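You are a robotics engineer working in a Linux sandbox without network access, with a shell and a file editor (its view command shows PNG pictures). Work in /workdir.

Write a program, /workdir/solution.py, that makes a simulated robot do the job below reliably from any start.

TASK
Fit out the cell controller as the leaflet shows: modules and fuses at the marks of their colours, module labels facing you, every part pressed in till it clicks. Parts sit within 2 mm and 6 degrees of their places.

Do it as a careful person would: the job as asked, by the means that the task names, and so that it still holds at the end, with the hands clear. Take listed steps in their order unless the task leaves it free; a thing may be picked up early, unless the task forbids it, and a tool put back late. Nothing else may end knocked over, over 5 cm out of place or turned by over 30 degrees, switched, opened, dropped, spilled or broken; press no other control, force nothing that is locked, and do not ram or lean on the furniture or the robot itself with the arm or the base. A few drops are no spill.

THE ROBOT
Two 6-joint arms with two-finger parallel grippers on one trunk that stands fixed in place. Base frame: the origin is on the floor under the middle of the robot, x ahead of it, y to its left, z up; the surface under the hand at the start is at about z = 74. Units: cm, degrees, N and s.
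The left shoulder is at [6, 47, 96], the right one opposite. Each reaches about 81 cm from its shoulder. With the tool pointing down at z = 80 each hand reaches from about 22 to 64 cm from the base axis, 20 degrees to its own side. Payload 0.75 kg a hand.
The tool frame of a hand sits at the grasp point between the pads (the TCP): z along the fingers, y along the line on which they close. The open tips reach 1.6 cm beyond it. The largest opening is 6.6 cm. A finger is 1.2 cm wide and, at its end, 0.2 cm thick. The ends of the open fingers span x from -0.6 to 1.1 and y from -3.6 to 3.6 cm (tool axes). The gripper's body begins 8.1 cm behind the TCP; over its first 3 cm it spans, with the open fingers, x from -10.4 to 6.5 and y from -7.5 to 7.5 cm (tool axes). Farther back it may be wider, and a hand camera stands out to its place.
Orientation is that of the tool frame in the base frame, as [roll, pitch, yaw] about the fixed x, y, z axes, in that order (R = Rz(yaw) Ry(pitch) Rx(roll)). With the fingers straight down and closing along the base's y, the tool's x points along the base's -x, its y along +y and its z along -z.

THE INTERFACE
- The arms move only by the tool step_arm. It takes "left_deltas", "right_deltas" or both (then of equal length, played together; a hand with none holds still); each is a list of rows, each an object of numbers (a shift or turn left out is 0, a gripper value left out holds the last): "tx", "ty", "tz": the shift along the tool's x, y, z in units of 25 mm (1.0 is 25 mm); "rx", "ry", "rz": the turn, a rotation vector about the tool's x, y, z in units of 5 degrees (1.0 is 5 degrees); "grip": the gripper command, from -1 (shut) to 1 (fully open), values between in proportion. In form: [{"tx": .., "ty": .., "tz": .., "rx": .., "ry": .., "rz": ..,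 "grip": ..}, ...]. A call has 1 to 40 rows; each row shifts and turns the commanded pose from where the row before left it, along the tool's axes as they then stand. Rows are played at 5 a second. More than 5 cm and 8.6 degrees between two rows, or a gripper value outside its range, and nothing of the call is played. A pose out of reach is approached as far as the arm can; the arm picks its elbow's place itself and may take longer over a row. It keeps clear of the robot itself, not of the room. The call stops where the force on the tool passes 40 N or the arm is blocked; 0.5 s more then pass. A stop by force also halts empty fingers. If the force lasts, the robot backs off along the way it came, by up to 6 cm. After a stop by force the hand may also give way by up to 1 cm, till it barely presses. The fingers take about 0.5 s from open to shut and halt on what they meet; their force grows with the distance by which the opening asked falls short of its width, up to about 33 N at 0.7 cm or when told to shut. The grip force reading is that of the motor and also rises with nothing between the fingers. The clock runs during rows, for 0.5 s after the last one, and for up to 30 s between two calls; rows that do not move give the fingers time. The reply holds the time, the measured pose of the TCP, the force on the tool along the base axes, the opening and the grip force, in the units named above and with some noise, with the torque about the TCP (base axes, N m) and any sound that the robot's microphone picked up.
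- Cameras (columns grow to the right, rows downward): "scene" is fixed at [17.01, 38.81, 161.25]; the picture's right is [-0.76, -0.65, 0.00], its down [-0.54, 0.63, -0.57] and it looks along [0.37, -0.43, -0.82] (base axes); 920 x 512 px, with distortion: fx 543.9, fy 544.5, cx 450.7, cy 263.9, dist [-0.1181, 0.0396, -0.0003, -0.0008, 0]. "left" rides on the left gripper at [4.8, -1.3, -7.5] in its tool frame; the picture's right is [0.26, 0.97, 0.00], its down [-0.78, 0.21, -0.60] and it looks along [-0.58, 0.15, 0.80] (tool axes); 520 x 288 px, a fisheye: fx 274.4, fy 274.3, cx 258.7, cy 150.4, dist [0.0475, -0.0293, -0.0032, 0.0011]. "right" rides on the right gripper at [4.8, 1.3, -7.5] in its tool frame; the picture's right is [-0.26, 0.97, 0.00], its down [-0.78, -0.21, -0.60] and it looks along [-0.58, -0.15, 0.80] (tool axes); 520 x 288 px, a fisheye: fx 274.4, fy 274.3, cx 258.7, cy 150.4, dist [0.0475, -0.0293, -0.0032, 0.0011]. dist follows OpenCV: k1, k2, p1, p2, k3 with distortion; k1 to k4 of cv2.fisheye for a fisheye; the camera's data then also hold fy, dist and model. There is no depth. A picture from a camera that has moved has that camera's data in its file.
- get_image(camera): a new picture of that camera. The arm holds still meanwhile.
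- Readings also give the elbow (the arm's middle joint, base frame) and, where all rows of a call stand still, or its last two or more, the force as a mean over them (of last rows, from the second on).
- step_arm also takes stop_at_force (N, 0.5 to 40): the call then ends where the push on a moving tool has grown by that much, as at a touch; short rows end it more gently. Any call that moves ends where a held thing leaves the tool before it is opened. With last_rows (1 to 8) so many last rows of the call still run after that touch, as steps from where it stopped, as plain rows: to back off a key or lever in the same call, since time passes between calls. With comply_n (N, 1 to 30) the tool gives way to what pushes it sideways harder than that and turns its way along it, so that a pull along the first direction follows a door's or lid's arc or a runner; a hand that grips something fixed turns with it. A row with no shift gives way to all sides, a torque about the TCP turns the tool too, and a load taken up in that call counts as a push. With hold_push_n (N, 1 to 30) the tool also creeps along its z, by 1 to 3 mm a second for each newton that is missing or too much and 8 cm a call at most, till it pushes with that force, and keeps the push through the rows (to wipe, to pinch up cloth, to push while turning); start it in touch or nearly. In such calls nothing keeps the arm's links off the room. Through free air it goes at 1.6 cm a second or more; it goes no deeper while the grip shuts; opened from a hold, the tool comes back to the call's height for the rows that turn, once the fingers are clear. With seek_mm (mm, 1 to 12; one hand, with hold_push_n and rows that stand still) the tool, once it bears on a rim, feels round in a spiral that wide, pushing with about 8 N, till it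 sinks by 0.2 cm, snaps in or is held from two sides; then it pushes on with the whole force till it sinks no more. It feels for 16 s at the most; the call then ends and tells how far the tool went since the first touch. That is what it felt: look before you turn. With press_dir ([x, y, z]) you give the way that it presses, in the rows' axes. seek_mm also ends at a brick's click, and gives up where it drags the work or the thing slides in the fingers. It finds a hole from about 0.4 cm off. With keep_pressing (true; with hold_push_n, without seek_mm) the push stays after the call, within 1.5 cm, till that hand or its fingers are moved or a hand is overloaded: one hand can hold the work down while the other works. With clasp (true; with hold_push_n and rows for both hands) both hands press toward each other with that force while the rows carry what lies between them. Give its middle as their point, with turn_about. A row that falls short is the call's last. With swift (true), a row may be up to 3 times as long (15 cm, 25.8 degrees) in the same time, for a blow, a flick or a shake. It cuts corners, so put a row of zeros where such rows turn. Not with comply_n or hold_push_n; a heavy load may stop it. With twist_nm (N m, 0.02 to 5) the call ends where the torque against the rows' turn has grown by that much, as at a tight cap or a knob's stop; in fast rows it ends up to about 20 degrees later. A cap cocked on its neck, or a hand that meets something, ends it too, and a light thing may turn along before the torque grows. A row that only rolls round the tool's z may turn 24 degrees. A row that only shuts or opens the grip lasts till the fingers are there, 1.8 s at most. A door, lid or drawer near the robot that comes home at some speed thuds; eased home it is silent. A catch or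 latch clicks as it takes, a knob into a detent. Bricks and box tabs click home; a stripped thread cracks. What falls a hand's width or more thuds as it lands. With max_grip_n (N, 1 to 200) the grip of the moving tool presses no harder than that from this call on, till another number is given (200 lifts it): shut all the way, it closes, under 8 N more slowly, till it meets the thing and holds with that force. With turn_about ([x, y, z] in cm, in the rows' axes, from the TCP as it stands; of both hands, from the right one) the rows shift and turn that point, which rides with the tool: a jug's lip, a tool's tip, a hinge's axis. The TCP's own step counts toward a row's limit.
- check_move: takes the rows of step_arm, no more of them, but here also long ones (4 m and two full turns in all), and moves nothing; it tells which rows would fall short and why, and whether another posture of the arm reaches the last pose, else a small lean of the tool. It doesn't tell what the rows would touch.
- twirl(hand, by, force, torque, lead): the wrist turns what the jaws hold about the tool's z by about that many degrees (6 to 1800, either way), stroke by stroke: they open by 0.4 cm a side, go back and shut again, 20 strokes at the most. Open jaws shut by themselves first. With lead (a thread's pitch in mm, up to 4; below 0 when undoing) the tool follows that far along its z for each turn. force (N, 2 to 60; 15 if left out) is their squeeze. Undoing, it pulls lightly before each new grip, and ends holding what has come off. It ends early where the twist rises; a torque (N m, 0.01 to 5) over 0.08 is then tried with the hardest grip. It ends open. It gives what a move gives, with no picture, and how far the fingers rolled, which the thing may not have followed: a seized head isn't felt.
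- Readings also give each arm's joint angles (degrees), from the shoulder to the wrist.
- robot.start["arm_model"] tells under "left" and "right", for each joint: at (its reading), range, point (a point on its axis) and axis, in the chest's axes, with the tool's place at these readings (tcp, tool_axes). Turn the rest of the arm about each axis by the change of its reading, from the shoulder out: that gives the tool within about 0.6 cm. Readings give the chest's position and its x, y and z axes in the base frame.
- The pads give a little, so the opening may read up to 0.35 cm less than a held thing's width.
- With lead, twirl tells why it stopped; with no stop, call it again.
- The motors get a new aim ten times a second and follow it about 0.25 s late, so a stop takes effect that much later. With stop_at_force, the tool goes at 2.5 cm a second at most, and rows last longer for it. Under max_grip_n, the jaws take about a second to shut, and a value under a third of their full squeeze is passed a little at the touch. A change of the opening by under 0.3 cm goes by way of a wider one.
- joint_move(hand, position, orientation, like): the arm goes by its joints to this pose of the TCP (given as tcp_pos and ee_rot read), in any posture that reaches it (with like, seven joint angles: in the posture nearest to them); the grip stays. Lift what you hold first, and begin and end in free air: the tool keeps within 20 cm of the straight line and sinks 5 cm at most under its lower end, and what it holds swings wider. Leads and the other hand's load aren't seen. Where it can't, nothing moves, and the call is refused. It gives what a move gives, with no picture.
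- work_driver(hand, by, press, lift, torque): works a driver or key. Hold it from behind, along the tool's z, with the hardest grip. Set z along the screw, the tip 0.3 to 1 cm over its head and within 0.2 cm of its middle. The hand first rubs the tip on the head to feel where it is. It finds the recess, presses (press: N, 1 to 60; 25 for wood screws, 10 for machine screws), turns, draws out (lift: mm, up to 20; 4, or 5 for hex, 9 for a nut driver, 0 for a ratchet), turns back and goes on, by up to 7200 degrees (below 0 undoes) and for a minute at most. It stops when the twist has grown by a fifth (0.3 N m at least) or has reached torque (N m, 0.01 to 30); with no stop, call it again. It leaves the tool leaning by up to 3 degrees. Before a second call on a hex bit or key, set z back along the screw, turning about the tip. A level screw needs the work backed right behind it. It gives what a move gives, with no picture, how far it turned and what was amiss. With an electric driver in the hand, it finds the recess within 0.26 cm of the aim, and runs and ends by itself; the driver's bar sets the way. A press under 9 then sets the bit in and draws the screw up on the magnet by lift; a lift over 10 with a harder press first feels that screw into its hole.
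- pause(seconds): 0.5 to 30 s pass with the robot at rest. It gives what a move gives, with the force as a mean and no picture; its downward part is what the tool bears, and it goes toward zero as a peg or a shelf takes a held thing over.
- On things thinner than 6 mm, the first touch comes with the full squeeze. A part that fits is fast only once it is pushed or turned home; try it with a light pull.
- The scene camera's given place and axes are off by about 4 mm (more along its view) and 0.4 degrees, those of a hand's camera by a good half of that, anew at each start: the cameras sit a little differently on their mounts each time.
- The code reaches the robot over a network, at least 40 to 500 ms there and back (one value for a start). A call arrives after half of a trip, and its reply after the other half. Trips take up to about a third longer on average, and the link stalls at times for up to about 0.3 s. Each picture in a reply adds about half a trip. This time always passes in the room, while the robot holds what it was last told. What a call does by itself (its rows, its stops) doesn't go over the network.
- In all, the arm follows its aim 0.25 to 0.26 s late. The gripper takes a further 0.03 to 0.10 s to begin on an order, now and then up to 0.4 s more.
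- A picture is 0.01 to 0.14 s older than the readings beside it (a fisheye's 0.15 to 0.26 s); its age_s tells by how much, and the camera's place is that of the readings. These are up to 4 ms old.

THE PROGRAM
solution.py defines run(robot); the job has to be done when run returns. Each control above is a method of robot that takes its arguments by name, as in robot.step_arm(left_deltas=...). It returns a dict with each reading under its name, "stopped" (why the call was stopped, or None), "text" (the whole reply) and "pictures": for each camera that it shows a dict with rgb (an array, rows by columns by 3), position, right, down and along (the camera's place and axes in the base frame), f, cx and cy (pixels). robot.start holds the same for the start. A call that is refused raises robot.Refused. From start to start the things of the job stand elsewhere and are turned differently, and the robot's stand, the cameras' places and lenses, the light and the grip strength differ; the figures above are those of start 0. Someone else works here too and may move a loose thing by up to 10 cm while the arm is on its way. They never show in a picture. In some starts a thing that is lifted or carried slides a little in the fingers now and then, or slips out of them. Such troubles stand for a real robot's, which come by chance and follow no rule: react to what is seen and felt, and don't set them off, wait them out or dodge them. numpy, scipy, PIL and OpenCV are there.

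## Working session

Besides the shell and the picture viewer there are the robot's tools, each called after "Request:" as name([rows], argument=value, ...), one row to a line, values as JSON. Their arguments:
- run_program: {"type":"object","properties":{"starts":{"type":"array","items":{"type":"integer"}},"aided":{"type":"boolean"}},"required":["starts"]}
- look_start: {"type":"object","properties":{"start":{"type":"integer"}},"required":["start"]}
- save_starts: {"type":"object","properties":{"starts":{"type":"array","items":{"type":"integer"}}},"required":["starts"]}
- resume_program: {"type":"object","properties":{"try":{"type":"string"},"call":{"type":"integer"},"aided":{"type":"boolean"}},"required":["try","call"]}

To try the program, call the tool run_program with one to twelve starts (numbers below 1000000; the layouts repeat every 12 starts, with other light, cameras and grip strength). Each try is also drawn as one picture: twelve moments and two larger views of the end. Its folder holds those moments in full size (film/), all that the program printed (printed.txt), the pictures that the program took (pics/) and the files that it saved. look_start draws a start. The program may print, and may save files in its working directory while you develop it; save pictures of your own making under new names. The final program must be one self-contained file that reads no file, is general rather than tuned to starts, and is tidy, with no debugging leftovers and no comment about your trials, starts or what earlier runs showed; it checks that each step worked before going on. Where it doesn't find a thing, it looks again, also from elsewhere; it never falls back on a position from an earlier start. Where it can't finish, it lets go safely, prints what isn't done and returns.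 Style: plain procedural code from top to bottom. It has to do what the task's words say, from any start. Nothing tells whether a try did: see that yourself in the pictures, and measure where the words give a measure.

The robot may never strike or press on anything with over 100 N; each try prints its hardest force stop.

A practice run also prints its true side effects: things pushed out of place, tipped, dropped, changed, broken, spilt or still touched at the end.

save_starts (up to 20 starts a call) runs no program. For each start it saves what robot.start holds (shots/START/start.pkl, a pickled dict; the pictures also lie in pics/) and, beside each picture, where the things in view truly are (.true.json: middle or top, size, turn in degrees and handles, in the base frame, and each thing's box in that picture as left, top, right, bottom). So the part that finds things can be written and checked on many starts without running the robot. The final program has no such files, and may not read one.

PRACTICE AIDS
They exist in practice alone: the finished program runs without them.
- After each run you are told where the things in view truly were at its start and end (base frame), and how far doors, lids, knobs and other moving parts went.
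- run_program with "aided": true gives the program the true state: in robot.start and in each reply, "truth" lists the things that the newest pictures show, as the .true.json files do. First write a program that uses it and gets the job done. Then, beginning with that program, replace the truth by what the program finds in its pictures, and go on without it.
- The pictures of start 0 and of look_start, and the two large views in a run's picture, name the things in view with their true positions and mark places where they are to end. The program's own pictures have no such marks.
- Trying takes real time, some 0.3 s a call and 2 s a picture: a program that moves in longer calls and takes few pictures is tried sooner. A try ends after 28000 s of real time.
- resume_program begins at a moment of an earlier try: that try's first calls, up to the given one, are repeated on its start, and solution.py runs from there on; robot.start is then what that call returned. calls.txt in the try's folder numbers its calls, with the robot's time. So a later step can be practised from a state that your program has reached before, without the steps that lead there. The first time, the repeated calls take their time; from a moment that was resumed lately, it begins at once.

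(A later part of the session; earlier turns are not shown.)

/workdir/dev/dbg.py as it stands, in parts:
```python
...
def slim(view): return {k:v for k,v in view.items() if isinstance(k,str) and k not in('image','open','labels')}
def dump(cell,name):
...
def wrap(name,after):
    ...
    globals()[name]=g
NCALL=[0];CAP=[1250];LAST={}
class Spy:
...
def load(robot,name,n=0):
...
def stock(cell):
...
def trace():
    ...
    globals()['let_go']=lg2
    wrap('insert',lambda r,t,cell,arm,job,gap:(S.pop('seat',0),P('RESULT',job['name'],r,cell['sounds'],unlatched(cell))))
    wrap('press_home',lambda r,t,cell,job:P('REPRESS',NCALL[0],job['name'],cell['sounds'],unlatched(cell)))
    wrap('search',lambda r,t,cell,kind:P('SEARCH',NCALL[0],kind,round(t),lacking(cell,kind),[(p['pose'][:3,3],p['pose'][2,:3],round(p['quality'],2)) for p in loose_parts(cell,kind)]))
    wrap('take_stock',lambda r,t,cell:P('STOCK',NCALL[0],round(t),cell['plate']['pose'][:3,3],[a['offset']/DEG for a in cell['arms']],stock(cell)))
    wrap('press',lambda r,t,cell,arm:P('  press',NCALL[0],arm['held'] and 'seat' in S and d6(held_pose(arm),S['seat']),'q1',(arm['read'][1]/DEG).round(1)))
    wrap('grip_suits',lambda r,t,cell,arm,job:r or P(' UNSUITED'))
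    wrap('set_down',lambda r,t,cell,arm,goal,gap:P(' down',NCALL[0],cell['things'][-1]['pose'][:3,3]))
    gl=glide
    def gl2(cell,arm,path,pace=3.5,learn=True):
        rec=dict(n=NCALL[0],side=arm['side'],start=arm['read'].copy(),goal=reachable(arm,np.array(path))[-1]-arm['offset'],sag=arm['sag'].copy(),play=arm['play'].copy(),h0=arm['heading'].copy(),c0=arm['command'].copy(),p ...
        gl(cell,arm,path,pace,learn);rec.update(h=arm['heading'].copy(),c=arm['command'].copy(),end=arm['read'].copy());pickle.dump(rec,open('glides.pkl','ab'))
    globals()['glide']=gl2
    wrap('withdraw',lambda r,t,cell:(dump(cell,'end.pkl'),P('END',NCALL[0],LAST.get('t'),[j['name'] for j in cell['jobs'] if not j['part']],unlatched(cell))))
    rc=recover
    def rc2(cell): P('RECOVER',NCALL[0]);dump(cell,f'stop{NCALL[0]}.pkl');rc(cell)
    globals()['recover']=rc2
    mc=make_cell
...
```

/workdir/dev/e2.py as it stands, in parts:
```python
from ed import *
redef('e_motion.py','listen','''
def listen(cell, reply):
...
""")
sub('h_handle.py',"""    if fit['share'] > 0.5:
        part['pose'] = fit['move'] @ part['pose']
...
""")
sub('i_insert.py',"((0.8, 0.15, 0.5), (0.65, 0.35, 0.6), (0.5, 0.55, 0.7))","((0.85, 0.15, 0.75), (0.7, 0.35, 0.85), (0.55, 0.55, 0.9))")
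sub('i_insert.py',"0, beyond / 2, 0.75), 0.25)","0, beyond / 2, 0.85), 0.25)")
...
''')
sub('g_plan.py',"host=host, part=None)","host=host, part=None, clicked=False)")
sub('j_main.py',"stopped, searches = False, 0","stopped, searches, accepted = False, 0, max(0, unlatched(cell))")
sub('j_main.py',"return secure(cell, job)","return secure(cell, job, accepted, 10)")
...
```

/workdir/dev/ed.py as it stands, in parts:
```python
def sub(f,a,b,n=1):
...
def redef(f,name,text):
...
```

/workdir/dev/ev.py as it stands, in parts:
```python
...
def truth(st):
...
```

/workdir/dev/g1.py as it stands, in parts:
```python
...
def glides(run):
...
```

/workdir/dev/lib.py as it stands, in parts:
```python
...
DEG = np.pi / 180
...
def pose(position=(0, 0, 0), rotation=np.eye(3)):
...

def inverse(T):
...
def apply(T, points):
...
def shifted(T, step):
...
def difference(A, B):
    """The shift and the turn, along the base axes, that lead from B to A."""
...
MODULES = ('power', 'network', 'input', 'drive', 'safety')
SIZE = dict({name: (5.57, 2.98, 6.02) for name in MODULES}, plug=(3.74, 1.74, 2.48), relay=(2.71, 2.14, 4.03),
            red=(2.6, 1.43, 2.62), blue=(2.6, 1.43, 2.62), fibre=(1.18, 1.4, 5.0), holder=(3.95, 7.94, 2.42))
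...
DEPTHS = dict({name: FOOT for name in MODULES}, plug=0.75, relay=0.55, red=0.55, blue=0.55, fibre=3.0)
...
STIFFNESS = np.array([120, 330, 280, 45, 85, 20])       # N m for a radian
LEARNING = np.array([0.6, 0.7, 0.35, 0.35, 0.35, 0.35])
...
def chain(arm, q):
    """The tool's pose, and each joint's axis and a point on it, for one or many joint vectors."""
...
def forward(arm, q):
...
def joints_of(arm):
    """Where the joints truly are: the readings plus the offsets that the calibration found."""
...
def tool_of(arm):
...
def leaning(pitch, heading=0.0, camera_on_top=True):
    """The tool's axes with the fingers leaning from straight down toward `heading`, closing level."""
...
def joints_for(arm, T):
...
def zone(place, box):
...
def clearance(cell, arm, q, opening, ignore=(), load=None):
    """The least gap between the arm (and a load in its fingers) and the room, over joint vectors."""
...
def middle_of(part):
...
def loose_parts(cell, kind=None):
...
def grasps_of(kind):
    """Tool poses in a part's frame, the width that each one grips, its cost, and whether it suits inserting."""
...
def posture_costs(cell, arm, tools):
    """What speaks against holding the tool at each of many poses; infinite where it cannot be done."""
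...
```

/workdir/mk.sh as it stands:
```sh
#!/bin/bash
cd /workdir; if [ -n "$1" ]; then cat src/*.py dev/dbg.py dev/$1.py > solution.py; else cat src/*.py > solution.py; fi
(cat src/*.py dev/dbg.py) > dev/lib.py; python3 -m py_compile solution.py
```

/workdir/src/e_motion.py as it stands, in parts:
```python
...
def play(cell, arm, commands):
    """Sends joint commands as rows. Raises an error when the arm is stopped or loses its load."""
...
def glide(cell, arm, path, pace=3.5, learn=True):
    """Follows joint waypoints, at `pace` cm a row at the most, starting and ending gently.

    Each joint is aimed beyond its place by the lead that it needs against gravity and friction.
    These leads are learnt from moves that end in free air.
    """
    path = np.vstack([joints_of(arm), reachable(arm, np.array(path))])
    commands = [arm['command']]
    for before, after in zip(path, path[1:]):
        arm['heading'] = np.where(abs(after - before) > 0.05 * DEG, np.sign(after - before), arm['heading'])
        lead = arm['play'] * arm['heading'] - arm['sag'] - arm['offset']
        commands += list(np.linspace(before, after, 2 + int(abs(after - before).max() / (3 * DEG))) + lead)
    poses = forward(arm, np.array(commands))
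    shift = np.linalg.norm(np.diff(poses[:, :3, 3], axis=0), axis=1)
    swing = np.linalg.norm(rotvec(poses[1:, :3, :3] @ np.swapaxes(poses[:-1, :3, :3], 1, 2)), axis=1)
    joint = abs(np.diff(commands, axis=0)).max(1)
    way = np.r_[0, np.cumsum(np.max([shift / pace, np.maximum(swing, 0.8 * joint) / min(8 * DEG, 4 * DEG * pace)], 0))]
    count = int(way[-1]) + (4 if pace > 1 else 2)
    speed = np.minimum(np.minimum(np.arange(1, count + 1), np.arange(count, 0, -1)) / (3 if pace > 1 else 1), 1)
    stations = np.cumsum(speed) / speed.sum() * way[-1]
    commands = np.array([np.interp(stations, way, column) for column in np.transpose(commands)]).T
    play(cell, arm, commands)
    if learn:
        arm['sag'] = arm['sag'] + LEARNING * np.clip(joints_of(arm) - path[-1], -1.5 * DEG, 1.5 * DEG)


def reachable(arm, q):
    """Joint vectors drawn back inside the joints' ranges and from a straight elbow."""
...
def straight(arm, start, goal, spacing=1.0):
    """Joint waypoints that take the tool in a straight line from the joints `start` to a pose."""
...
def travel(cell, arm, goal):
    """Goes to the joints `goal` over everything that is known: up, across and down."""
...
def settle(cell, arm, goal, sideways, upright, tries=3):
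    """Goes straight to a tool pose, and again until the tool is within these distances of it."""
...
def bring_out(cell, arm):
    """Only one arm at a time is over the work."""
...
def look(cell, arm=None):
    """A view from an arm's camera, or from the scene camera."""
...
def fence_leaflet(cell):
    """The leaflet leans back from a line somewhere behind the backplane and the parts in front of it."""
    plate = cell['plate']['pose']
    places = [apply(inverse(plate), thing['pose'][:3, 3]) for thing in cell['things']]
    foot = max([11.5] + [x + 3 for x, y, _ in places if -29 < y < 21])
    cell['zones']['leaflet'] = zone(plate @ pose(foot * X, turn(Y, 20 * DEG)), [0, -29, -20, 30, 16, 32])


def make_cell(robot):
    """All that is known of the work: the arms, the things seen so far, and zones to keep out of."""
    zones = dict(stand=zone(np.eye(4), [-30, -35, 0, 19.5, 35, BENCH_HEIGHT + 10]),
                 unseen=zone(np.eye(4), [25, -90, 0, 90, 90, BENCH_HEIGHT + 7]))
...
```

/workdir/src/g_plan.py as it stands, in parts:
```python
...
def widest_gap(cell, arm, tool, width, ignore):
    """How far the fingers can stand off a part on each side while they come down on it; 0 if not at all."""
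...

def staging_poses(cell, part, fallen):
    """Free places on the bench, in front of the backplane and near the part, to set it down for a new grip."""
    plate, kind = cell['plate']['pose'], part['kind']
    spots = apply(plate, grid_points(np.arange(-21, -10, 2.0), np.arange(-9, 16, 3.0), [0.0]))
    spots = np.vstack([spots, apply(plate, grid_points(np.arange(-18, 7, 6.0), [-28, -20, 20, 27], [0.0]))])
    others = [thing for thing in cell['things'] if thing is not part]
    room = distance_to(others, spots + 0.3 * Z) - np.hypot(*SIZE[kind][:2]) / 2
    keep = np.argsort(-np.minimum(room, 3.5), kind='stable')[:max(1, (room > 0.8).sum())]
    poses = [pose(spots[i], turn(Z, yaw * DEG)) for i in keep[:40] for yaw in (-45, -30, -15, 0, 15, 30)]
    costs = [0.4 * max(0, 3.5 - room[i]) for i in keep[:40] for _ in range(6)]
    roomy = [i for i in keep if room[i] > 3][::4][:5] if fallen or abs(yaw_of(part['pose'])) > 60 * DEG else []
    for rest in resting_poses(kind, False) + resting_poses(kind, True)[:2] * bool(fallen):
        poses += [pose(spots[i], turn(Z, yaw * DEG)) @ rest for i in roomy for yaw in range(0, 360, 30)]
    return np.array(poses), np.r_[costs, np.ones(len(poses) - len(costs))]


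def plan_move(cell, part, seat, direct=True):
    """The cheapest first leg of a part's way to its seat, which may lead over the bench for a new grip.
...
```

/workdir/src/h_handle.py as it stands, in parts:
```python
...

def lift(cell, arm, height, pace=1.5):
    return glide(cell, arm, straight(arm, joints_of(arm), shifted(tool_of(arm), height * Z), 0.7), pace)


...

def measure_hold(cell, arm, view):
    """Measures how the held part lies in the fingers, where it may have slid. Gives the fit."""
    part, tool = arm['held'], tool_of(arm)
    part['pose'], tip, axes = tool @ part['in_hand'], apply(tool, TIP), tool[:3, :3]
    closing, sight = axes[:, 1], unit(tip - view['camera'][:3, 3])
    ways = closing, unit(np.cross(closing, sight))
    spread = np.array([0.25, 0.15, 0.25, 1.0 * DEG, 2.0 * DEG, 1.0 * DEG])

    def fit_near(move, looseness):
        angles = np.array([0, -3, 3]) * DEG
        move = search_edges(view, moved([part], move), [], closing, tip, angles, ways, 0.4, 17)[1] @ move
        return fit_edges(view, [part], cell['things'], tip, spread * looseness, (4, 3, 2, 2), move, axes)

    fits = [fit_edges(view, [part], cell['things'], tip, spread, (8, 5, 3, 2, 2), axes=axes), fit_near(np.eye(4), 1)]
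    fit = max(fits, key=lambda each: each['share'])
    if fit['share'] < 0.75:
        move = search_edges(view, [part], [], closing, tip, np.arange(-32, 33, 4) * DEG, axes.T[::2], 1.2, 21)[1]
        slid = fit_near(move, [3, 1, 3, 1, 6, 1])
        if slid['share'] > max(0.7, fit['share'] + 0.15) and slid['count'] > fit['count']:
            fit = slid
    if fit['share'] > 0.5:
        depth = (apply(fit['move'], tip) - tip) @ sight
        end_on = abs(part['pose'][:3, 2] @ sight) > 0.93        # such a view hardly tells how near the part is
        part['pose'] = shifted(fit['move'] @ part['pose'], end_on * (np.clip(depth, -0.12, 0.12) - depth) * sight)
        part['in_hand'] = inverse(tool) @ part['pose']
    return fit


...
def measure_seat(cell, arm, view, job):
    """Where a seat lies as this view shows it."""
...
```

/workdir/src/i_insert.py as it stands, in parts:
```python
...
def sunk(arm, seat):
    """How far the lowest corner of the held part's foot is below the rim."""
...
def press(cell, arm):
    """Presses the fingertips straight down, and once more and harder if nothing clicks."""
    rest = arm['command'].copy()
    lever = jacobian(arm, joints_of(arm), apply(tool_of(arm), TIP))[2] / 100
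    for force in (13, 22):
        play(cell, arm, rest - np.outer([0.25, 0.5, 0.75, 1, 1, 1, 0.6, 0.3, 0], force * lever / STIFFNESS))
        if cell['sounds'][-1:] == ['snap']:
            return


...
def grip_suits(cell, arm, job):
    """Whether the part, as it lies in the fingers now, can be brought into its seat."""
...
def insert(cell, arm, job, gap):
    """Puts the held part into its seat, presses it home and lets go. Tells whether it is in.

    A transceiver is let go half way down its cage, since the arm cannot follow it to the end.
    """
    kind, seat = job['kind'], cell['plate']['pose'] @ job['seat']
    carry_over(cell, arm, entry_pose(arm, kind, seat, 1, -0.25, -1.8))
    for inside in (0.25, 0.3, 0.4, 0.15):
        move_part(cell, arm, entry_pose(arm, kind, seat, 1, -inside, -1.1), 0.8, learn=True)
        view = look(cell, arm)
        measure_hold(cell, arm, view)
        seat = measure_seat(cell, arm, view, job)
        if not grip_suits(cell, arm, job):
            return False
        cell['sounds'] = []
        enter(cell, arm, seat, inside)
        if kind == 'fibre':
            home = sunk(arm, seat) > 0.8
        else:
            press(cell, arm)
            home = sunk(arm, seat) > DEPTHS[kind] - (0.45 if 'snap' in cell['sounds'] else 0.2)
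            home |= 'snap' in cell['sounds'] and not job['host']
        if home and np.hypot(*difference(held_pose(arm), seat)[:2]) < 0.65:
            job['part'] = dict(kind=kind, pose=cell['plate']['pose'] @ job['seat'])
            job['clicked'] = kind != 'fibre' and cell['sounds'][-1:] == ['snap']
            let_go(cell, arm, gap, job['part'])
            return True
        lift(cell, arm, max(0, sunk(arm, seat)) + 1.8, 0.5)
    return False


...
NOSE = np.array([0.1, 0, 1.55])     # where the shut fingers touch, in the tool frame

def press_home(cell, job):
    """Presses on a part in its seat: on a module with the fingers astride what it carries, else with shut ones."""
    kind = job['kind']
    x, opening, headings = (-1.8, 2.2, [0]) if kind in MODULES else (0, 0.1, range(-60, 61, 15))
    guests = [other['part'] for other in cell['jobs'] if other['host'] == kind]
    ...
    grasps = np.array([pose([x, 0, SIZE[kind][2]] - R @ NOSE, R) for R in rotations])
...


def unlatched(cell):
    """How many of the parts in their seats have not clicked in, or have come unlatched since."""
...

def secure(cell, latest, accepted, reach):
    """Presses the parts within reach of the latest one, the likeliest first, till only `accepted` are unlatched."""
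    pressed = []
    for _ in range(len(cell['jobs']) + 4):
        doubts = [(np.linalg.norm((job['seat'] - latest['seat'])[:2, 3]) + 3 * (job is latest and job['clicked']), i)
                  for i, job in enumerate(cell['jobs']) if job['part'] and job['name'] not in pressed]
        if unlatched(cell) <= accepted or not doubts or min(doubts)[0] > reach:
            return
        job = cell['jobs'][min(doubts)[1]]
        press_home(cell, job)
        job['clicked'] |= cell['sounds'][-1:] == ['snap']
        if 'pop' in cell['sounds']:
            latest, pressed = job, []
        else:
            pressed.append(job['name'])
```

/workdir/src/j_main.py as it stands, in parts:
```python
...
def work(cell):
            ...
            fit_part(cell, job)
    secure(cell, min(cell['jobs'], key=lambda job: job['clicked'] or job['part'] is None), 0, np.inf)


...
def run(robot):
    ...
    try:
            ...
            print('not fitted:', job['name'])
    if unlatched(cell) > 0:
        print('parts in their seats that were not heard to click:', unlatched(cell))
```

```bash
cd /workdir/dev; cat > g2.py <<'E'
from g1 import *
for run in sys.argv[1:]:
    G=glides(run);cell=pickle.load(open(f'../runs/{run}/end.pkl','rb'))
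    for arm in cell['arms']:
        g=[x for x in G if x['side']==arm['side'] and x['learn']]
        E=np.array([x['end']-x['c'] for x in g])/DEG;H=np.array([x['h'] for x in g]);Q=np.array([x['end'] for x in g]);mv=np.array([abs(x['end']-x['start']) for x in g])/DEG
        miss=np.array([np.linalg.norm(difference(forward(arm,x['end']),forward(arm,x['goal']))[:3]) for x in g]);pace=np.array([x['pace'] for x in g])
        print(run,arm['side'],len(g),'miss pct slow',np.percentile(miss[pace<=1],[50,90,97,100]),'fast',np.percentile(miss[pace>1],[50,90,97,100]))
        ch=[chain(arm,q) for q in Q];r=lambda P,a:np.array([np.hypot(*(c[0][:3,3] if P<0 else c[2][P])[:2]-c[2][a][:2]) for c in ch])
        for j in range(6):
            ok=(miss<1.5)&(mv[:,j]>0.15)
            if j==1: L=(r(2,0)*.5+r(3,0)*.35+r(-1,0)*.15)
            elif j==2: L=r(3,2)*.7+r(-1,2)*.3
            elif j==4: L=r(-1,3)
            else: L=r(3,0)
            L=(L-L[ok].mean())/10
            A=np.c_[np.ones(len(g)),-H[:,j],L,-H[:,j]*L,-H[:,j]*(pace>1),-H[:,j]*(mv[:,j]<1)][ok];b=E[ok,j];w=np.linalg.lstsq(A,b,rcond=None)[0]
            print('  j',j,ok.sum(),'sag,play,sagL,playL,playfast,playsmall',w,'res',(b-A@w).std().round(2),'now',np.array([(x['end']-x['goal'])[j] for x in g])[ok].std().round(4)/DEG//.01/100)
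E
python3 g2.py 021_start0 021_start3
```

```text
021_start0 left 205 miss pct slow [0.34 0.56 0.69 0.9 ] fast [0.54 1.16 1.35 2.18]
  j 0 169 sag,play,sagL,playL,playfast,playsmall [-0.12 -0.02 -0.15 -0.06  0.26  0.25] res 0.19 now 0.25
  j 1 177 sag,play,sagL,playL,playfast,playsmall [1.24 0.76 0.13 0.27 0.03 0.12] res 0.38 now 0.51
  j 2 186 sag,play,sagL,playL,playfast,playsmall [1.17 0.34 0.95 0.22 0.08 0.18] res 0.6 now 0.64
  j 3 173 sag,play,sagL,playL,playfast,playsmall [ 0.28  0.1  -0.32  0.22 -0.05 -0.1 ] res 0.43 now 0.4
  j 4 191 sag,play,sagL,playL,playfast,playsmall [-0.15  0.12  0.33  0.07 -0.07 -0.02] res 0.36 now 0.38
  j 5 178 sag,play,sagL,playL,playfast,playsmall [-0.51  0.27  0.09  0.05 -0.1  -0.13] res 0.5 now 0.43
021_start0 right 267 miss pct slow [0.31 0.6  0.77 1.46] fast [0.47 1.08 1.36 1.65]
  j 0 184 sag,play,sagL,playL,playfast,playsmall [-0.18  0.33  0.08 -0.02 -0.12 -0.07] res 0.15 now 0.22
  j 1 244 sag,play,sagL,playL,playfast,playsmall [ 1.67  0.86  0.28  0.18 -0.02 -0.08] res 0.55 now 0.38
  j 2 234 sag,play,sagL,playL,playfast,playsmall [ 0.52  0.45 -0.02  0.06  0.1   0.18] res 1.03 now 0.67
  j 3 221 sag,play,sagL,playL,playfast,playsmall [-0.23  0.09 -0.04  0.04  0.01 -0.03] res 0.35 now 0.34
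  j 4 247 sag,play,sagL,playL,playfast,playsmall [-0.24  0.13 -0.13  0.08  0.06 -0.04] res 0.52 now 0.38
  j 5 234 sag,play,sagL,playL,playfast,playsmall [ 0.05  0.2   0.09  0.04 -0.01  0.07] res 0.49 now 0.44
021_start3 left 120 miss pct slow [0.22 0.45 0.57 2.39] fast [0.56 1.1  1.54 1.7 ]
  j 0 75 sag,play,sagL,playL,playfast,playsmall [-0.02  0.13  0.09  0.01  0.1   0.18] res 0.13 now 0.17
  j 1 108 sag,play,sagL,playL,playfast,playsmall [ 1.71  0.93  0.4   0.07 -0.07 -0.1 ] res 0.37 now 0.52
  j 2 107 sag,play,sagL,playL,playfast,playsmall [ 0.44  0.5   0.09  0.07 -0.15 -0.08] res 0.58 now 0.54
  j 3 103 sag,play,sagL,playL,playfast,playsmall [-0.27  0.18 -0.15 -0.02 -0.02  0.02] res 0.38 now 0.33
  j 4 110 sag,play,sagL,playL,playfast,playsmall [-0.19  0.15 -0.04 -0.06  0.03 -0.02] res 0.31 now 0.33
  j 5 104 sag,play,sagL,playL,playfast,playsmall [ 0.03  0.33  0.08  0.07 -0.05 -0.07] res 0.39 now 0.36
021_start3 right 385 miss pct slow [0.3  1.16 2.53 6.28] fast [0.49 0.99 1.4  1.62]
  j 0 189 sag,play,sagL,playL,playfast,playsmall [-0.44  0.28  0.01 -0.12  0.    0.08] res 0.25 now 0.19
  j 1 322 sag,play,sagL,playL,playfast,playsmall [1.4  0.85 0.07 0.21 0.06 0.05] res 0.4 now 0.38
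  j 2 302 sag,play,sagL,playL,playfast,playsmall [ 0.78  0.46  0.88  0.16 -0.1   0.22] res 0.76 now 0.67
  j 3 291 sag,play,sagL,playL,playfast,playsmall [ 0.63  0.52  0.35 -0.13 -0.31 -0.34] res 0.79 now 0.69
  j 4 339 sag,play,sagL,playL,playfast,playsmall [-0.03  0.22 -0.53  0.04 -0.16 -0.12] res 0.57 now 0.44
  j 5 304 sag,play,sagL,playL,playfast,playsmall [-0.43  0.63 -0.14 -0.14 -0.33 -0.2 ] res 0.79 now 0.71
```

```bash
cd /workdir/dev; cat > g3.py <<'E'
from g1 import *
R=[]
for run in sys.argv[1:]:
    G=glides(run);cell=pickle.load(open(f'../runs/{run}/end.pkl','rb'))
    for a,b in zip(G,G[1:]):
        arm=cell['arms'][b['side']=='right']
        if a['side']==b['side'] and a['learn'] and b['learn'] and b['pace']<=1 and b['n']-a['n']<=2:
            m=difference(forward(arm,b['end']),forward(arm,b['goal']))[:3];d=np.linalg.norm(difference(forward(arm,b['start']),forward(arm,b['goal']))[:3])
            if np.linalg.norm(m)<1.2: R.append((a,b,m,d,arm))
print(len(R))
M=np.array([r[2] for r in R]);D=np.array([r[3] for r in R]);fast=np.array([r[0]['pace']>1 for r in R])
for nm,s in(('after fast',fast),('small',~fast&(D<.6)),('larger',~fast&(D>=.6))): print(nm,s.sum(),'rms xyz',np.sqrt((M[s]**2).mean(0))*10,'mean',M[s].mean(0)*10)
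for j in range(6):
    want=np.array([(b['goal']-b['start'])[j] for a,b,*_ in R])/DEG;err=np.array([(b['end']-b['goal'])[j] for a,b,*_ in R])/DEG;h=np.array([b['h'][j] for a,b,*_ in R]);h0=np.array([b['h0'][j] for a,b,*_ in R]);prev=np.array([(a['end']-a['goal'])[j] for a,b,*_ in R])/DEG
    rev=h!=h0;o=[]
    for nm,s in(('same',~rev&(abs(want)<1)),('SAME',~rev&(abs(want)>=1)),('rev',rev&(abs(want)<1)),('REV',rev&(abs(want)>=1))):
        A=np.c_[h,prev,np.ones(len(h))][s];w=np.linalg.lstsq(A,err[s],rcond=None)[0];o.append(f"{nm} n{s.sum()} {w} {np.sqrt((err[s]**2).mean()):.2f}>{(err[s]-A@w).std():.2f}")
    print(j,' | '.join(o))
E
python3 g3.py 021_start0 021_start3
```

```text
434
after fast 180 rms xyz [1.89 1.88 2.95] mean [0.55 0.31 0.12]
small 180 rms xyz [1.43 1.61 2.64] mean [-0.05  0.16 -0.1 ]
larger 74 rms xyz [2.31 1.96 2.91] mean [0.61 0.62 0.66]
0 same n182 [0.04 0.35 0.01] 0.09>0.07 | SAME n3 [-0.1   0.31  0.1 ] 0.48>0.07 | rev n244 [ 0.06 -0.32  0.03] 0.19>0.13 | REV n5 [0.12 0.1  0.03] 0.12>0.07
1 same n217 [0.09 0.03 0.01] 0.26>0.24 | SAME n70 [0.02 0.1  0.08] 0.25>0.22 | rev n130 [0.08 0.05 0.02] 0.27>0.26 | REV n17 [ 0.21  0.32 -0.08] 0.36>0.31
2 same n192 [ 0.03  0.2  -0.  ] 0.35>0.34 | SAME n100 [-0.27  0.33 -0.  ] 0.81>0.59 | rev n98 [-0.1   0.03  0.01] 0.37>0.35 | REV n44 [-0.35 -0.07 -0.09] 0.60>0.44
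3 same n236 [0.05 0.43 0.02] 0.29>0.27 | SAME n49 [-0.01  0.83 -0.09] 1.60>0.80 | rev n126 [0.09 0.25 0.01] 0.22>0.21 | REV n23 [0.01 0.69 0.02] 0.82>0.55
4 same n181 [0.18 0.32 0.07] 0.35>0.31 | SAME n108 [-0.08  0.2   0.05] 0.45>0.41 | rev n113 [0.17 0.48 0.08] 0.33>0.27 | REV n32 [-0.02 -0.19  0.14] 0.36>0.31
5 same n223 [ 0.04  0.45 -0.02] 0.36>0.32 | SAME n75 [-0.09  0.69 -0.02] 1.07>0.53 | rev n106 [0.   0.19 0.02] 0.28>0.27 | REV n30 [-0.17  1.06  0.1 ] 1.33>0.91
```

```bash
cd /workdir/dev; cat > g4.py <<'E'
from g1 import *
for run in sys.argv[1:]:
    G=glides(run);cell=pickle.load(open(f'../runs/{run}/end.pkl','rb'))
    for b in G:
        arm=cell['arms'][b['side']=='right'];m=difference(forward(arm,b['end']),forward(arm,b['goal']))[:3]
        if b['learn'] and np.linalg.norm(m)>(.85 if b['pace']<=1 else 1.6) and not (run[-1]=='3' and 230<b['n']<360): print(run,b['n'],b['side'],b['pace'],b['held'],m,b['end']/DEG,(b['end']-b['goal'])/DEG)
E
python3 g4.py 021_start0 021_start3; cat > t12.py <<'E'
from ev import *
cell=pickle.load(open('../runs/021_start0/cell772.pkl','rb'));job=cell['jobs'][14];p=loose_parts(cell,'red')[0]
print(stock(cell),cell['zones']['leaflet']['pose'][:3,3])
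g,w,c,ins=grasps_of('red');arm=cell['arms'][1];T=p['pose']@g;pc=posture_costs(cell,arm,T)
for i in np.argsort(pc)[:8]:
    q=joints_for(arm,T[i]);print(round(pc[i],1),w[i],round(np.arccos(-T[i][2,2])/DEG),q/DEG,[(t['kind'],round(clearance(dict(cell,things=[t],zones={}),arm,q,w[i]+.6),1)) for t in cell['things']+list(cell['zones'].values()) if clearance(dict(cell,things=[t],zones={}),arm,q,w[i]+.6)<.3 and t is not p])
for i in range(12):
    T=truth(i);print(i,[(t['kind'],*t['pose'][:2,3].round(0).tolist()) for t in T if t['pose'][0,3]>62 and t['kind']!='fibre'],min(t['pose'][1,3] for t in T),max(t['pose'][1,3] for t in T),min(t['pose'][0,3] for t in T))
E
python3 t12.py
```

```text
021_start0 78 left 3.5 power [-1.15 -0.35 -1.82] [-49.69  55.96  58.22  52.2   40.4   97.96] [-0.7   0.88  0.73 -1.88 -0.17  1.66]
021_start0 386 right 1.0 None [0.77 0.44 0.31] [22.17 33.1  95.68 -2.64 51.11 36.65] [ 0.1   0.39 -1.53  0.14  0.13 -0.73]
021_start0 387 right 1.0 None [0.77 0.18 0.8 ] [22.03 32.2  96.19 -3.11 51.14 36.9 ] [-0.04 -0.5  -1.02 -0.34  0.17 -0.47]
021_start0 488 right 3.5 None [ 1.51 -0.14  0.65] [  4.62   9.64 142.41 108.56  23.7   43.01] [-1.    0.62 -2.25 -1.42  0.9   0.29]
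021_start0 491 right 1.0 None [1.25 0.3  0.68] [  5.77  18.76 143.3  129.21  28.83  21.43] [-0.06  0.07 -1.54 -0.    0.88 -0.9 ]
021_start0 492 right 1.0 None [1.18 0.34 0.79] [  6.25  18.3  143.55 130.23  28.24  21.56] [ 0.41 -0.38 -1.29  1.02  0.29 -0.77]
021_start0 574 right 1.0 None [0.31 0.23 0.78] [  37.63   55.49   40.48  -10.95   65.21 -153.11] [ 0.01 -0.08 -1.11 -0.06  0.18 -0.05]
021_start0 904 left 1.0 None [ 0.25 -0.08  0.86] [-49.81  57.29  45.18  38.24  55.23 115.69] [ 0.12 -0.28 -0.99 -0.34  0.55  0.43]
021_start3 183 right 0.8 input [-0.08  0.37  1.63] [  42.82   46.01   56.6   -27.57   47.93 -113.1 ] [ 0.4  -1.47  0.18 -0.59 -0.09  0.79]
021_start3 192 left 3.5 None [-0.42  0.07 -1.56] [-54.46  44.46  58.55  34.95  45.13 128.31] [-0.2   0.79  0.91 -0.26 -0.19 -0.01]
021_start3 388 left 3.5 None [-0.27  0.16 -1.67] [-24.58  59.44  52.14  27.49  29.99 143.06] [ 0.05  1.57 -0.52 -0.58  0.47  0.56]
021_start3 438 right 3.5 None [ 0.79 -0.37  1.36] [  -7.14   -9.81  102.34    3.92   72.76 -105.84] [-0.74  0.52 -2.9   0.52  1.04 -2.32]
021_start3 494 left 0.8 plug [-0.22 -0.16  2.37] [-58.25  50.04  44.25  38.28  49.81 120.16] [-0.35 -1.99  0.07  0.52  0.29  0.1 ]
021_start3 501 right 1.0 None [0.84 0.29 0.1 ] [ 22.93  24.05 113.18   3.62  43.85  14.33] [-0.18  0.74 -1.66  0.24  0.35 -0.81]
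021_start3 502 right 1.0 None [0.83 0.33 0.67] [ 22.99  22.97 113.57   3.63  43.9   14.18] [-0.13 -0.34 -1.27  0.26  0.41 -0.97]
021_start3 557 right 0.8 plug [-0.71  0.5  -0.78] [  38.81   44.65   71.25  -27.6    34.22 -110.99] [ 0.19  0.28  0.38  3.26 -0.47 -2.55]
021_start3 727 right 1.0 None [ 0.65 -0.09  0.65] [-2.91 45.35 77.16 33.09 72.01 61.22] [ 0.02 -0.16 -1.39 -0.35  0.48 -0.03]
021_start3 893 right 1.0 None [0.35 0.14 0.88] [  34.95   54.84   41.05   -4.36   65.95 -151.59] [-0.03 -0.16 -1.19 -0.17  0.37 -0.25]
blue 54.0 -36.4 -14 q0.87 n20; holder 66.6 20.1 2 q0.98 n43; red 68.7 -21.5 -12 q0.89 n32 [71.68 -5.99 73.96]
1.0 1.43 45 [  30.79   62.34   55.71  -51.55   37.47 -102.21] [('drive', np.float64(0.2)), ('safety', np.float64(-0.9)), ('plug', np.float64(-0.8))]
1.2 1.43 50 [ 31.64  62.09  59.26 -63.76  35.79 -90.17] [('plate', np.float64(-0.8)), ('drive', np.float64(-0.1)), ('safety', np.float64(-1.4)), ('plug', np.float64(-0.7))]
1.3 1.43 40 [  29.88   63.28   51.08  -40.45   40.99 -113.17] [('safety', np.float64(-0.3)), ('plug', np.float64(-0.4))]
2.4 1.43 35 [  28.94   65.07   45.03  -31.03   46.29 -122.45] [('safety', np.float64(-0.1)), ('plug', np.float64(0.1))]
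2.8 1.43 45 [ 30.49  62.57  54.32 -50.31  38.    76.05] [('safety', np.float64(-0.7)), ('plug', np.float64(-0.7))]
3.6 1.43 60 [ 32.92  62.92  63.21 -86.26  37.46 111.45] [('plate', np.float64(-1.4)), ('drive', np.float64(-0.3)), ('safety', np.float64(-1.4)), ('plug', np.float64(-1.1))]
6.4 1.43 30 [  27.98   68.16   36.7   -23.33   53.5  -130.05] [('safety', np.float64(-0.2))]
9.0 1.43 75 [  34.59   67.63   64.86 -110.55   48.07  134.37] [('plate', np.float64(-1.9)), ('blue', np.float64(-1.9)), ('holder', np.float64(-1.9)), ('power', np.float64(-1.9)), ('network', np.float64(-1.9)), ('input', np.float64(-1.9)), ('drive', np.float64(-1.9)), ('safety', np.float64(-1.9)), ('fibre', np.float64(-1.9)), ('fibre', np.float64(-1.9)), ('plug', np.float64(-1.9)), ('plug', np.float64(-1.9)), ('plug', np.float64(-1.9)), ('plug', np.float64(-1.9)), ('relay', np.float64(-1.9)), ('relay', np.float64(-1.9)), ('relay', np.float64(-1.9)), ('plate', np.float64(-1.9)), ('plate', np.float64(-1.9))]
0 [('fuse', 69.0, -22.0)] -36.9 25.5 40.4
1 [('fuse', 65.0, -26.0)] -43.3 26.0 37.5
2 [('fuse', 63.0, -23.0)] -39.6 25.6 40.4
3 [('relay', 66.0, -13.0), ('safety', 64.0, 11.0)] -38.2 28.1 39.2
4 [('fuse', 64.0, -22.0), ('safety', 63.0, 14.0)] -40.2 24.3 38.9
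5 [('fuse', 64.0, -29.0)] -38.5 28.6 35.3
6 [('fuse', 65.0, -34.0), ('relay', 63.0, -39.0), ('relay', 66.0, -18.0)] -38.9 22.9 36.6
7 [('fuse', 71.0, -33.0)] -43.3 24.0 37.4
8 [('relay', 63.0, -21.0), ('relay', 68.0, -31.0)] -43.8 26.8 39.7
9 [('fuse', 64.0, -23.0)] -40.9 23.6 38.1
10 [('fuse', 65.0, -27.0), ('fuse', 66.0, -17.0)] -37.0 24.5 39.3
11 [('fuse', 66.0, -22.0), ('relay', 65.0, -17.0)] -38.1 25.1 38.3
```

```bash
cd /workdir/dev; cat > e3.py <<'E'
from ed import *
sub('e_motion.py',"""    if learn:
        arm['sag'] = arm['sag'] + LEARNING * np.clip(joints_of(arm) - path[-1], -1.5 * DEG, 1.5 * DEG)
""","""    if learn:
        arm['sag'] = arm['sag'] + LEARNING * np.clip(joints_of(arm) - path[-1], -1.5 * DEG, 1.5 * DEG)
        if np.linalg.norm(difference(tool_of(arm), forward(arm, path[-1]))[:3]) > (3.2 if pace > 1 else 1.9):
            raise RuntimeError('the %s arm met something on its way' % arm['side'])
""")
sub('h_handle.py','''def lift(cell, arm, height, pace=1.5):
    return glide(cell, arm, straight(arm, joints_of(arm), shifted(tool_of(arm), height * Z), 0.7), pace)
''','''def lift(cell, arm, height, pace=1.5, back=0.0):
    """Takes the hand up from a touch. Since a touch may linger, nothing is learnt from that."""
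    goal = shifted(tool_of(arm), height * Z - back * X)
    glide(cell, arm, straight(arm, joints_of(arm), goal, 0.7), pace, learn=False)
''')
sub('i_insert.py',"""        measure_hold(cell, arm, view)
        seat = measure_seat(cell, arm, view, job)
        if not grip_suits(cell, arm, job):
            return False
""","""        seen = measure_hold(cell, arm, view)['share'] > 0.5
        seat = measure_seat(cell, arm, view, job)
        if not (seen or attempt == 0) or not grip_suits(cell, arm, job):
            return False
""")
sub('i_insert.py',"for inside in (0.25, 0.3, 0.4, 0.15):","for attempt, inside in enumerate((0.25, 0.3, 0.4, 0.15)):")
sub('i_insert.py',"""            home = sunk(arm, seat) > DEPTHS[kind] - (0.45 if 'snap' in cell['sounds'] else 0.2)
            home |= 'snap' in cell['sounds'] and not job['host']
""","""            home = 'snap' in cell['sounds'] and sunk(arm, seat) > (0.3 if job['host'] else -0.2)
""")
sub('i_insert.py',"""    for force in (13, 22):
        play(cell, arm, rest - np.outer([0.25, 0.5, 0.75, 1, 1, 1, 0.6, 0.3, 0], force * lever / STIFFNESS))
        if cell['sounds'][-1:] == ['snap']:
            return
""","""    for force in (13, 22):
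        play(cell, arm, rest - np.outer([0.25, 0.5, 0.75, 1, 1, 1, 0.6, 0.3, 0], force * lever / STIFFNESS))
        if 'snap' in cell['sounds'][-2:]:
            return
""".replace("'snap' in cell['sounds'][-2:]","cell['sounds'][-1:] == ['snap'] or cell['sounds'][-2:] == ['snap', 'pop']"))
redef('i_insert.py','press_home','''
def plan_press(cell, job):
    """The arm and the tool's pose on a part for pressing it home; on a module, in front of what it carries."""
    module = job['kind'] in MODULES
    spot = np.array([-2.55 * module, 0, SIZE[job['kind']][2]])
    rotations = [leaning(pitch * DEG, heading * DEG)
                 for pitch in range(40 if module else 15, 61, 5) for heading in range(-60, 61, 15)]
    grasps = np.array([pose(spot - R @ NOSE, R) for R in rotations])
    tools = cell['plate']['pose'] @ job['seat'] @ grasps
    costs = np.array([posture_costs(cell, arm, tools) + 0.5 * (arm is not cell['out']) for arm in cell['arms']])
    for i in np.argsort(costs, axis=None)[:np.isfinite(costs).sum()]:
        arm, tool = cell['arms'][i // len(tools)], tools[i % len(tools)]
        if clearance(cell, arm, joints_for(arm, shifted(tool, 0.8 * Z)), 0.1) > 0.3:
            return arm, grasps[i % len(tools)]
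    raise RuntimeError('no arm can press the ' + job['name'])


def press_home(cell, job):
    """Presses on a part in its seat with the shut fingers, no harder than it takes to make it click."""
    arm, grasp = plan_press(cell, job)
    back = 1.0 * (job['kind'] in MODULES)
    bring_out(cell, arm)
    arm['grip'], cell['sounds'] = -0.97, []
    travel(cell, arm, joints_for(arm, shifted(cell['plate']['pose'] @ job['seat'] @ grasp, 3.2 * Z - 0.7 * back * X)))
    for _ in range(3):
        tool = measure_seat(cell, arm, look(cell, arm), job) @ grasp
        if back:
            glide(cell, arm, straight(arm, joints_of(arm), shifted(tool, 1.3 * Z - 0.5 * X)), 1.0)
        settle(cell, arm, shifted(tool, 1.0 * Z - 0.1 * back * X), 0.15, 0.4)
        glide(cell, arm, straight(arm, joints_of(arm), shifted(tool, -0.05 * Z)), 0.3, learn=False)
        miss = apply(tool_of(arm), NOSE) - apply(tool, NOSE)
        on_it = np.hypot(*miss[:2]) < 0.6 and miss[2] < 1.0
        if on_it and 'snap' not in cell['sounds']:
            press(cell, arm)
        lift(cell, arm, 3.2, 0.8, back)
        if on_it or cell['sounds']:
            return
''')
redef('i_insert.py','secure','''
def secure(cell, latest, accepted, reach):
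    """Presses the parts within reach of the latest one, the likeliest first, till only `accepted` are unlatched.

    A push on a plug or a transceiver unlatches its module, so these come late and their module follows.
    """
    fitted = [job for job in cell['jobs'] if job['part']]
    away = {job['name']: np.linalg.norm((job['seat'] - latest['seat'])[:2, 3]) for job in fitted}
    delay = {job['name']: 6 * job['clicked'] * (job is latest or bool(job['host'])) for job in fitted}
    queue = sorted((job for job in fitted if away[job['name']] < reach),
                   key=lambda job: away[job['name']] + delay[job['name']])
    queue.insert(2, queue[0])
    for _ in range(len(queue) + 8):
        if unlatched(cell) <= accepted or not queue:
            return
        job = queue.pop(0)
        press_home(cell, job)
        job['clicked'] |= 'snap' in cell['sounds']
        if 'pop' in cell['sounds']:
            hosts = [other for other in fitted if other['kind'] == job['host']]
            queue[:0] = hosts or [job] + [other for other in fitted if other['host'] == job['kind']]
''')
sub('j_main.py',"""    plate = cell['plate']['pose']
    for later in cell['jobs'][:len(MODULES) - 1:-1] if job['kind'] in MODULES else ():
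        for part in loose_parts(cell, later['kind']):
            x, y, _ = apply(inverse(plate), middle_of(part))
            plan = x > 5 and abs(y) < 14.5 and plan_move(cell, part, plate @ later['seat'], direct=False)
            if plan:
                return plan, part
""","""    plate = cell['plate']['pose']
    built = dict(cell, things=[], zones=dict(cell['zones'], modules=zone(plate, [0, -11.8, 0, 7.3, 11.8, 10])))
    for later in cell['jobs'][:len(MODULES) - 1:-1] if job['kind'] in MODULES else ():
        for part in loose_parts(cell, later['kind']):
            barred = apply(inverse(plate), middle_of(part))[0] > 3 and not within_reach(built, part)
            plan = barred and plan_move(cell, part, plate @ later['seat'], direct=False)
            if plan:
                return plan, part
""")
sub('g_plan.py','''def staging_poses(''','''def within_reach(cell, part):
    """Whether an arm can take a part with room to spare."""
    grasps, widths, _, _ = grasps_of(part['kind'])
    tools = part['pose'] @ grasps
    return any(widest_gap(cell, arm, tools[i], widths[i], [part]) > 0.5
               for arm in cell['arms'] for i in np.flatnonzero(posture_costs(cell, arm, tools) < 8))


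def staging_poses(''')
sub('j_main.py',"""    secure(cell, min(cell['jobs'], key=lambda job: job['clicked'] or job['part'] is None), 0, np.inf)
""","""    if unlatched(cell) > 0:
        secure(cell, min(cell['jobs'], key=lambda job: (job['part'] is None, job['clicked'])), 0, np.inf)
""")
E
python3 e3.py; cd ..; ./mk.sh tr; cd dev; cat > t13.py <<'E'
from ev import *
cell=pickle.load(open('../runs/021_start0/end.pkl','rb'))
for job in cell['jobs']:
    arm,g=plan_press(cell,job);T=cell['plate']['pose']@job['seat']@g;print(job['name'],arm['side'],round(np.arccos(-T[2,2])/DEG),round(np.arctan2(T[1,2],T[0,2])/DEG),joints_for(arm,T)/DEG,round(clearance(cell,arm,joints_for(arm,shifted(T,.8*Z)),.1),2))
E
python3 t13.py; (python3 pl.py 0 1 2 3 4 5 > pl1.txt & python3 pl.py 6 7 8 9 10 11 > pl2.txt; wait; cat pl1.txt pl2.txt)
```

```text
power module left 40 0 [-49.87  58.32  49.01  38.96  51.44 110.95] 0.35
network module left 45 -15 [-50.94  59.37  49.45  40.6   39.67 119.41] 0.32
input module right 40 0 [  47.98   52.87   59.89  -41.48   46.1  -108.15] 0.35
drive module right 40 0 [  44.58   46.07   73.41  -45.61   39.12 -104.58] 0.35
safety module right 40 0 [  40.72   40.72   84.02  -49.99   33.17 -101.71] 0.35
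rear transceiver right 40 30 [  41.91   58.35   44.99  -12.42   37.93 -161.  ] 0.47
front transceiver right 35 30 [  43.34   55.97   47.42  -11.18   42.89 -160.79] 0.5
plug of the power module left 35 -15 [-44.16  59.09  41.79  21.51  49.73 141.11] 0.45
plug of the input module right 30 15 [  41.39   56.65   44.63  -16.25   52.5  -146.71] 0.48
plug of the drive module right 20 15 [  36.49   56.43   41.96   -8.06   63.13 -156.07] 0.57
plug of the safety module right 15 15 [  32.11   53.08   47.35   -4.8    65.27 -161.46] 0.61
relay 1 left 15 -15 [-46.55  59.5   41.52   8.51  66.35 145.86] 0.64
relay 2 right 20 30 [  46.94   56.6    48.39   -6.89   56.   -160.2 ] 0.6
relay 3 right 15 0 [  45.76   55.9    48.65  -11.77   65.32 -130.29] 0.64
red fuse right 15 -45 [ 43.75  58.06  47.15 -15.54  74.99 -87.21] 2.43
blue fuse right 15 -60 [ 40.49  54.3   54.61 -15.32  74.41 -74.97] 0.67
0 9 pow blue:r40>l45g0.7[63,45]; net l0>r45o; inp l0>r30; dri r50o; saf l20>r10; fib l20>r55[62,44]; fib l60[68,36]; plu r0>l45[62,43]; plu r30; plu r20; plu r15; rel r45[65,46]; rel r20; rel r55; red r10; blu r10
1 15 pow l50[63,48]; net l0>r50o[63,47]; inp l0>r35; dri l0>r20; saf l10>r10; fib l40>r60[64,43]; fib l60[68,35]; plu r0>l45[63,41]; plu r40; plu r45; plu r15g0.5; rel r40x[65,44]; rel r25; rel r20; red r10; blu r15
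2 14 pow l40; net l0>r40o[62,44]; inp l0>r30; dri r45xg0.5; saf l25>r10; fib l35>r50[63,40]; fib l55[64,40]; plu r0>l40; plu r30; plu r40; plu r50; rel r40x; rel r20; rel r15; red r10; blu r15
3 11 pow relay:r40>l55[62,53]; net l0>r50o[63,47]; inp l0>r35; dri l0o>r20; saf l45>r10; fib l40>r60[65,42]; fib l60[67,37]; plu l45; plu r40; plu r45; plu r25x; rel l20; rel r25; rel r20; red r10; blu r30
4 14 pow l45; net l0>r50o[63,47]; inp l0>r35; dri l0>r20; saf l25>r10; fib l20>r60[64,43]; fib l60[65,41]; plu r0>l40[62,40]; plu r35; plu r20; plu r15; rel r45x[62,50]; rel r25; rel r25; red r10; blu r20x
5 7 pow l50[64,45]; net l0>r55o[66,45]; inp l0>r35[64,39]; dri l10>r25; saf l0>r15; fib l45x>r60[68,35]; fib l55x>r55[63,43]; plu r0>l50[63,44]; plu r40; plu r25; plu r15; rel r45x[66,42]; rel r30[62,44]; rel r15; red r20; blu r30
6 15 pow relay:r35>l35[66,36]; net l0>r40o[63,44]; inp l0>r30; dri r50xg0.5; saf l20>r10; fib l35>r50[63,40]; fib l55[66,36]; plu r0>l40; plu r35; plu r20; plu r25; rel l35; rel r25; rel r10x; red r10; blu r10
7 11 pow l45[63,45]; net l0>r50o[63,48]; inp l0>r30[62,40]; dri l0>r20; saf l0>r10; fib l30>r55[64,39]; fib l60[67,37]; plu r0>l45; plu r35; plu r20; plu r10; rel r40x[64,45]; rel r30g0.7; rel r10x; red r10x; blu r30
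8 10 pow l45[62,47]; net l0>r45o[63,45]; inp l0>r30; dri l0>r15[63,35]; saf l10>r10; fib l25>r55[64,41]; fib l60[66,39]; plu r0>l40[63,39]; plu r30; plu r40; plu r10; rel r40x[63,47]; rel r25; rel r30; red r30x; blu r10
9 9 pow l45[62,47]; net l0>r45o[63,45]; inp r45xg0.5[65,41]; dri l30>r15[63,34]; saf l0>r10; fib l20>r55[64,41]; fib l60[66,40]; plu r0>l40[62,39]; plu r30; plu r20; plu r10; rel r40x[63,47]; rel r25; rel r55; red r10; blu r15
10 10 pow blue:r35>l45[63,45]; net l0>r50o[63,48]; inp l0>r35; dri l0>r20; saf l30u>r10; fib l25>r60[64,43]; fib l60[67,38]; plu r0>l45; plu r45; plu r20; plu r25x; rel r40x[64,45]; rel r25; rel r10; red r20; blu r10
11 9 pow blue:r30g0.7>relay:r35>l50; net l0>r50o[65,44]; inp l0>r35; dri l0>r20; saf l15>r10; fib l40>r60[66,39]; fib l60[66,39]; plu r0>l45; plu r40; plu r45; plu r25x; rel l20; rel r30; rel r10; red r10; blu r10
```

```bash
cd /workdir/dev; python3 - <<'E'
s=open('/workdir/dev/dbg.py').read()
s=s.replace("    gl=glide\n","""    def lk(v,t,cell,arm=None):
        v['truth']=LAST.get('truth');v['n']=NCALL[0]
        if arm: v['tool']=tool_of(arm);v['opening']=arm['opening'];v['side']=arm['side']
        if sys._getframe(2).f_code.co_name in('look_at','spot_part'): pickle.dump(slim(v),open(f'v{NCALL[0]}.pkl','wb'))
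    wrap('look',lk)
    gl=glide
""").replace("CAP=[1250]","CAP=[1100]")
open('/workdir/dev/dbg.py','w').write(s)
E
cd ..; ./mk.sh tr; df -h /workdir | tail -1; du -sh runs/021_start3
```

```text
/dev/vda        252G  2.5G   79G   4% /
234M	runs/021_start3
```

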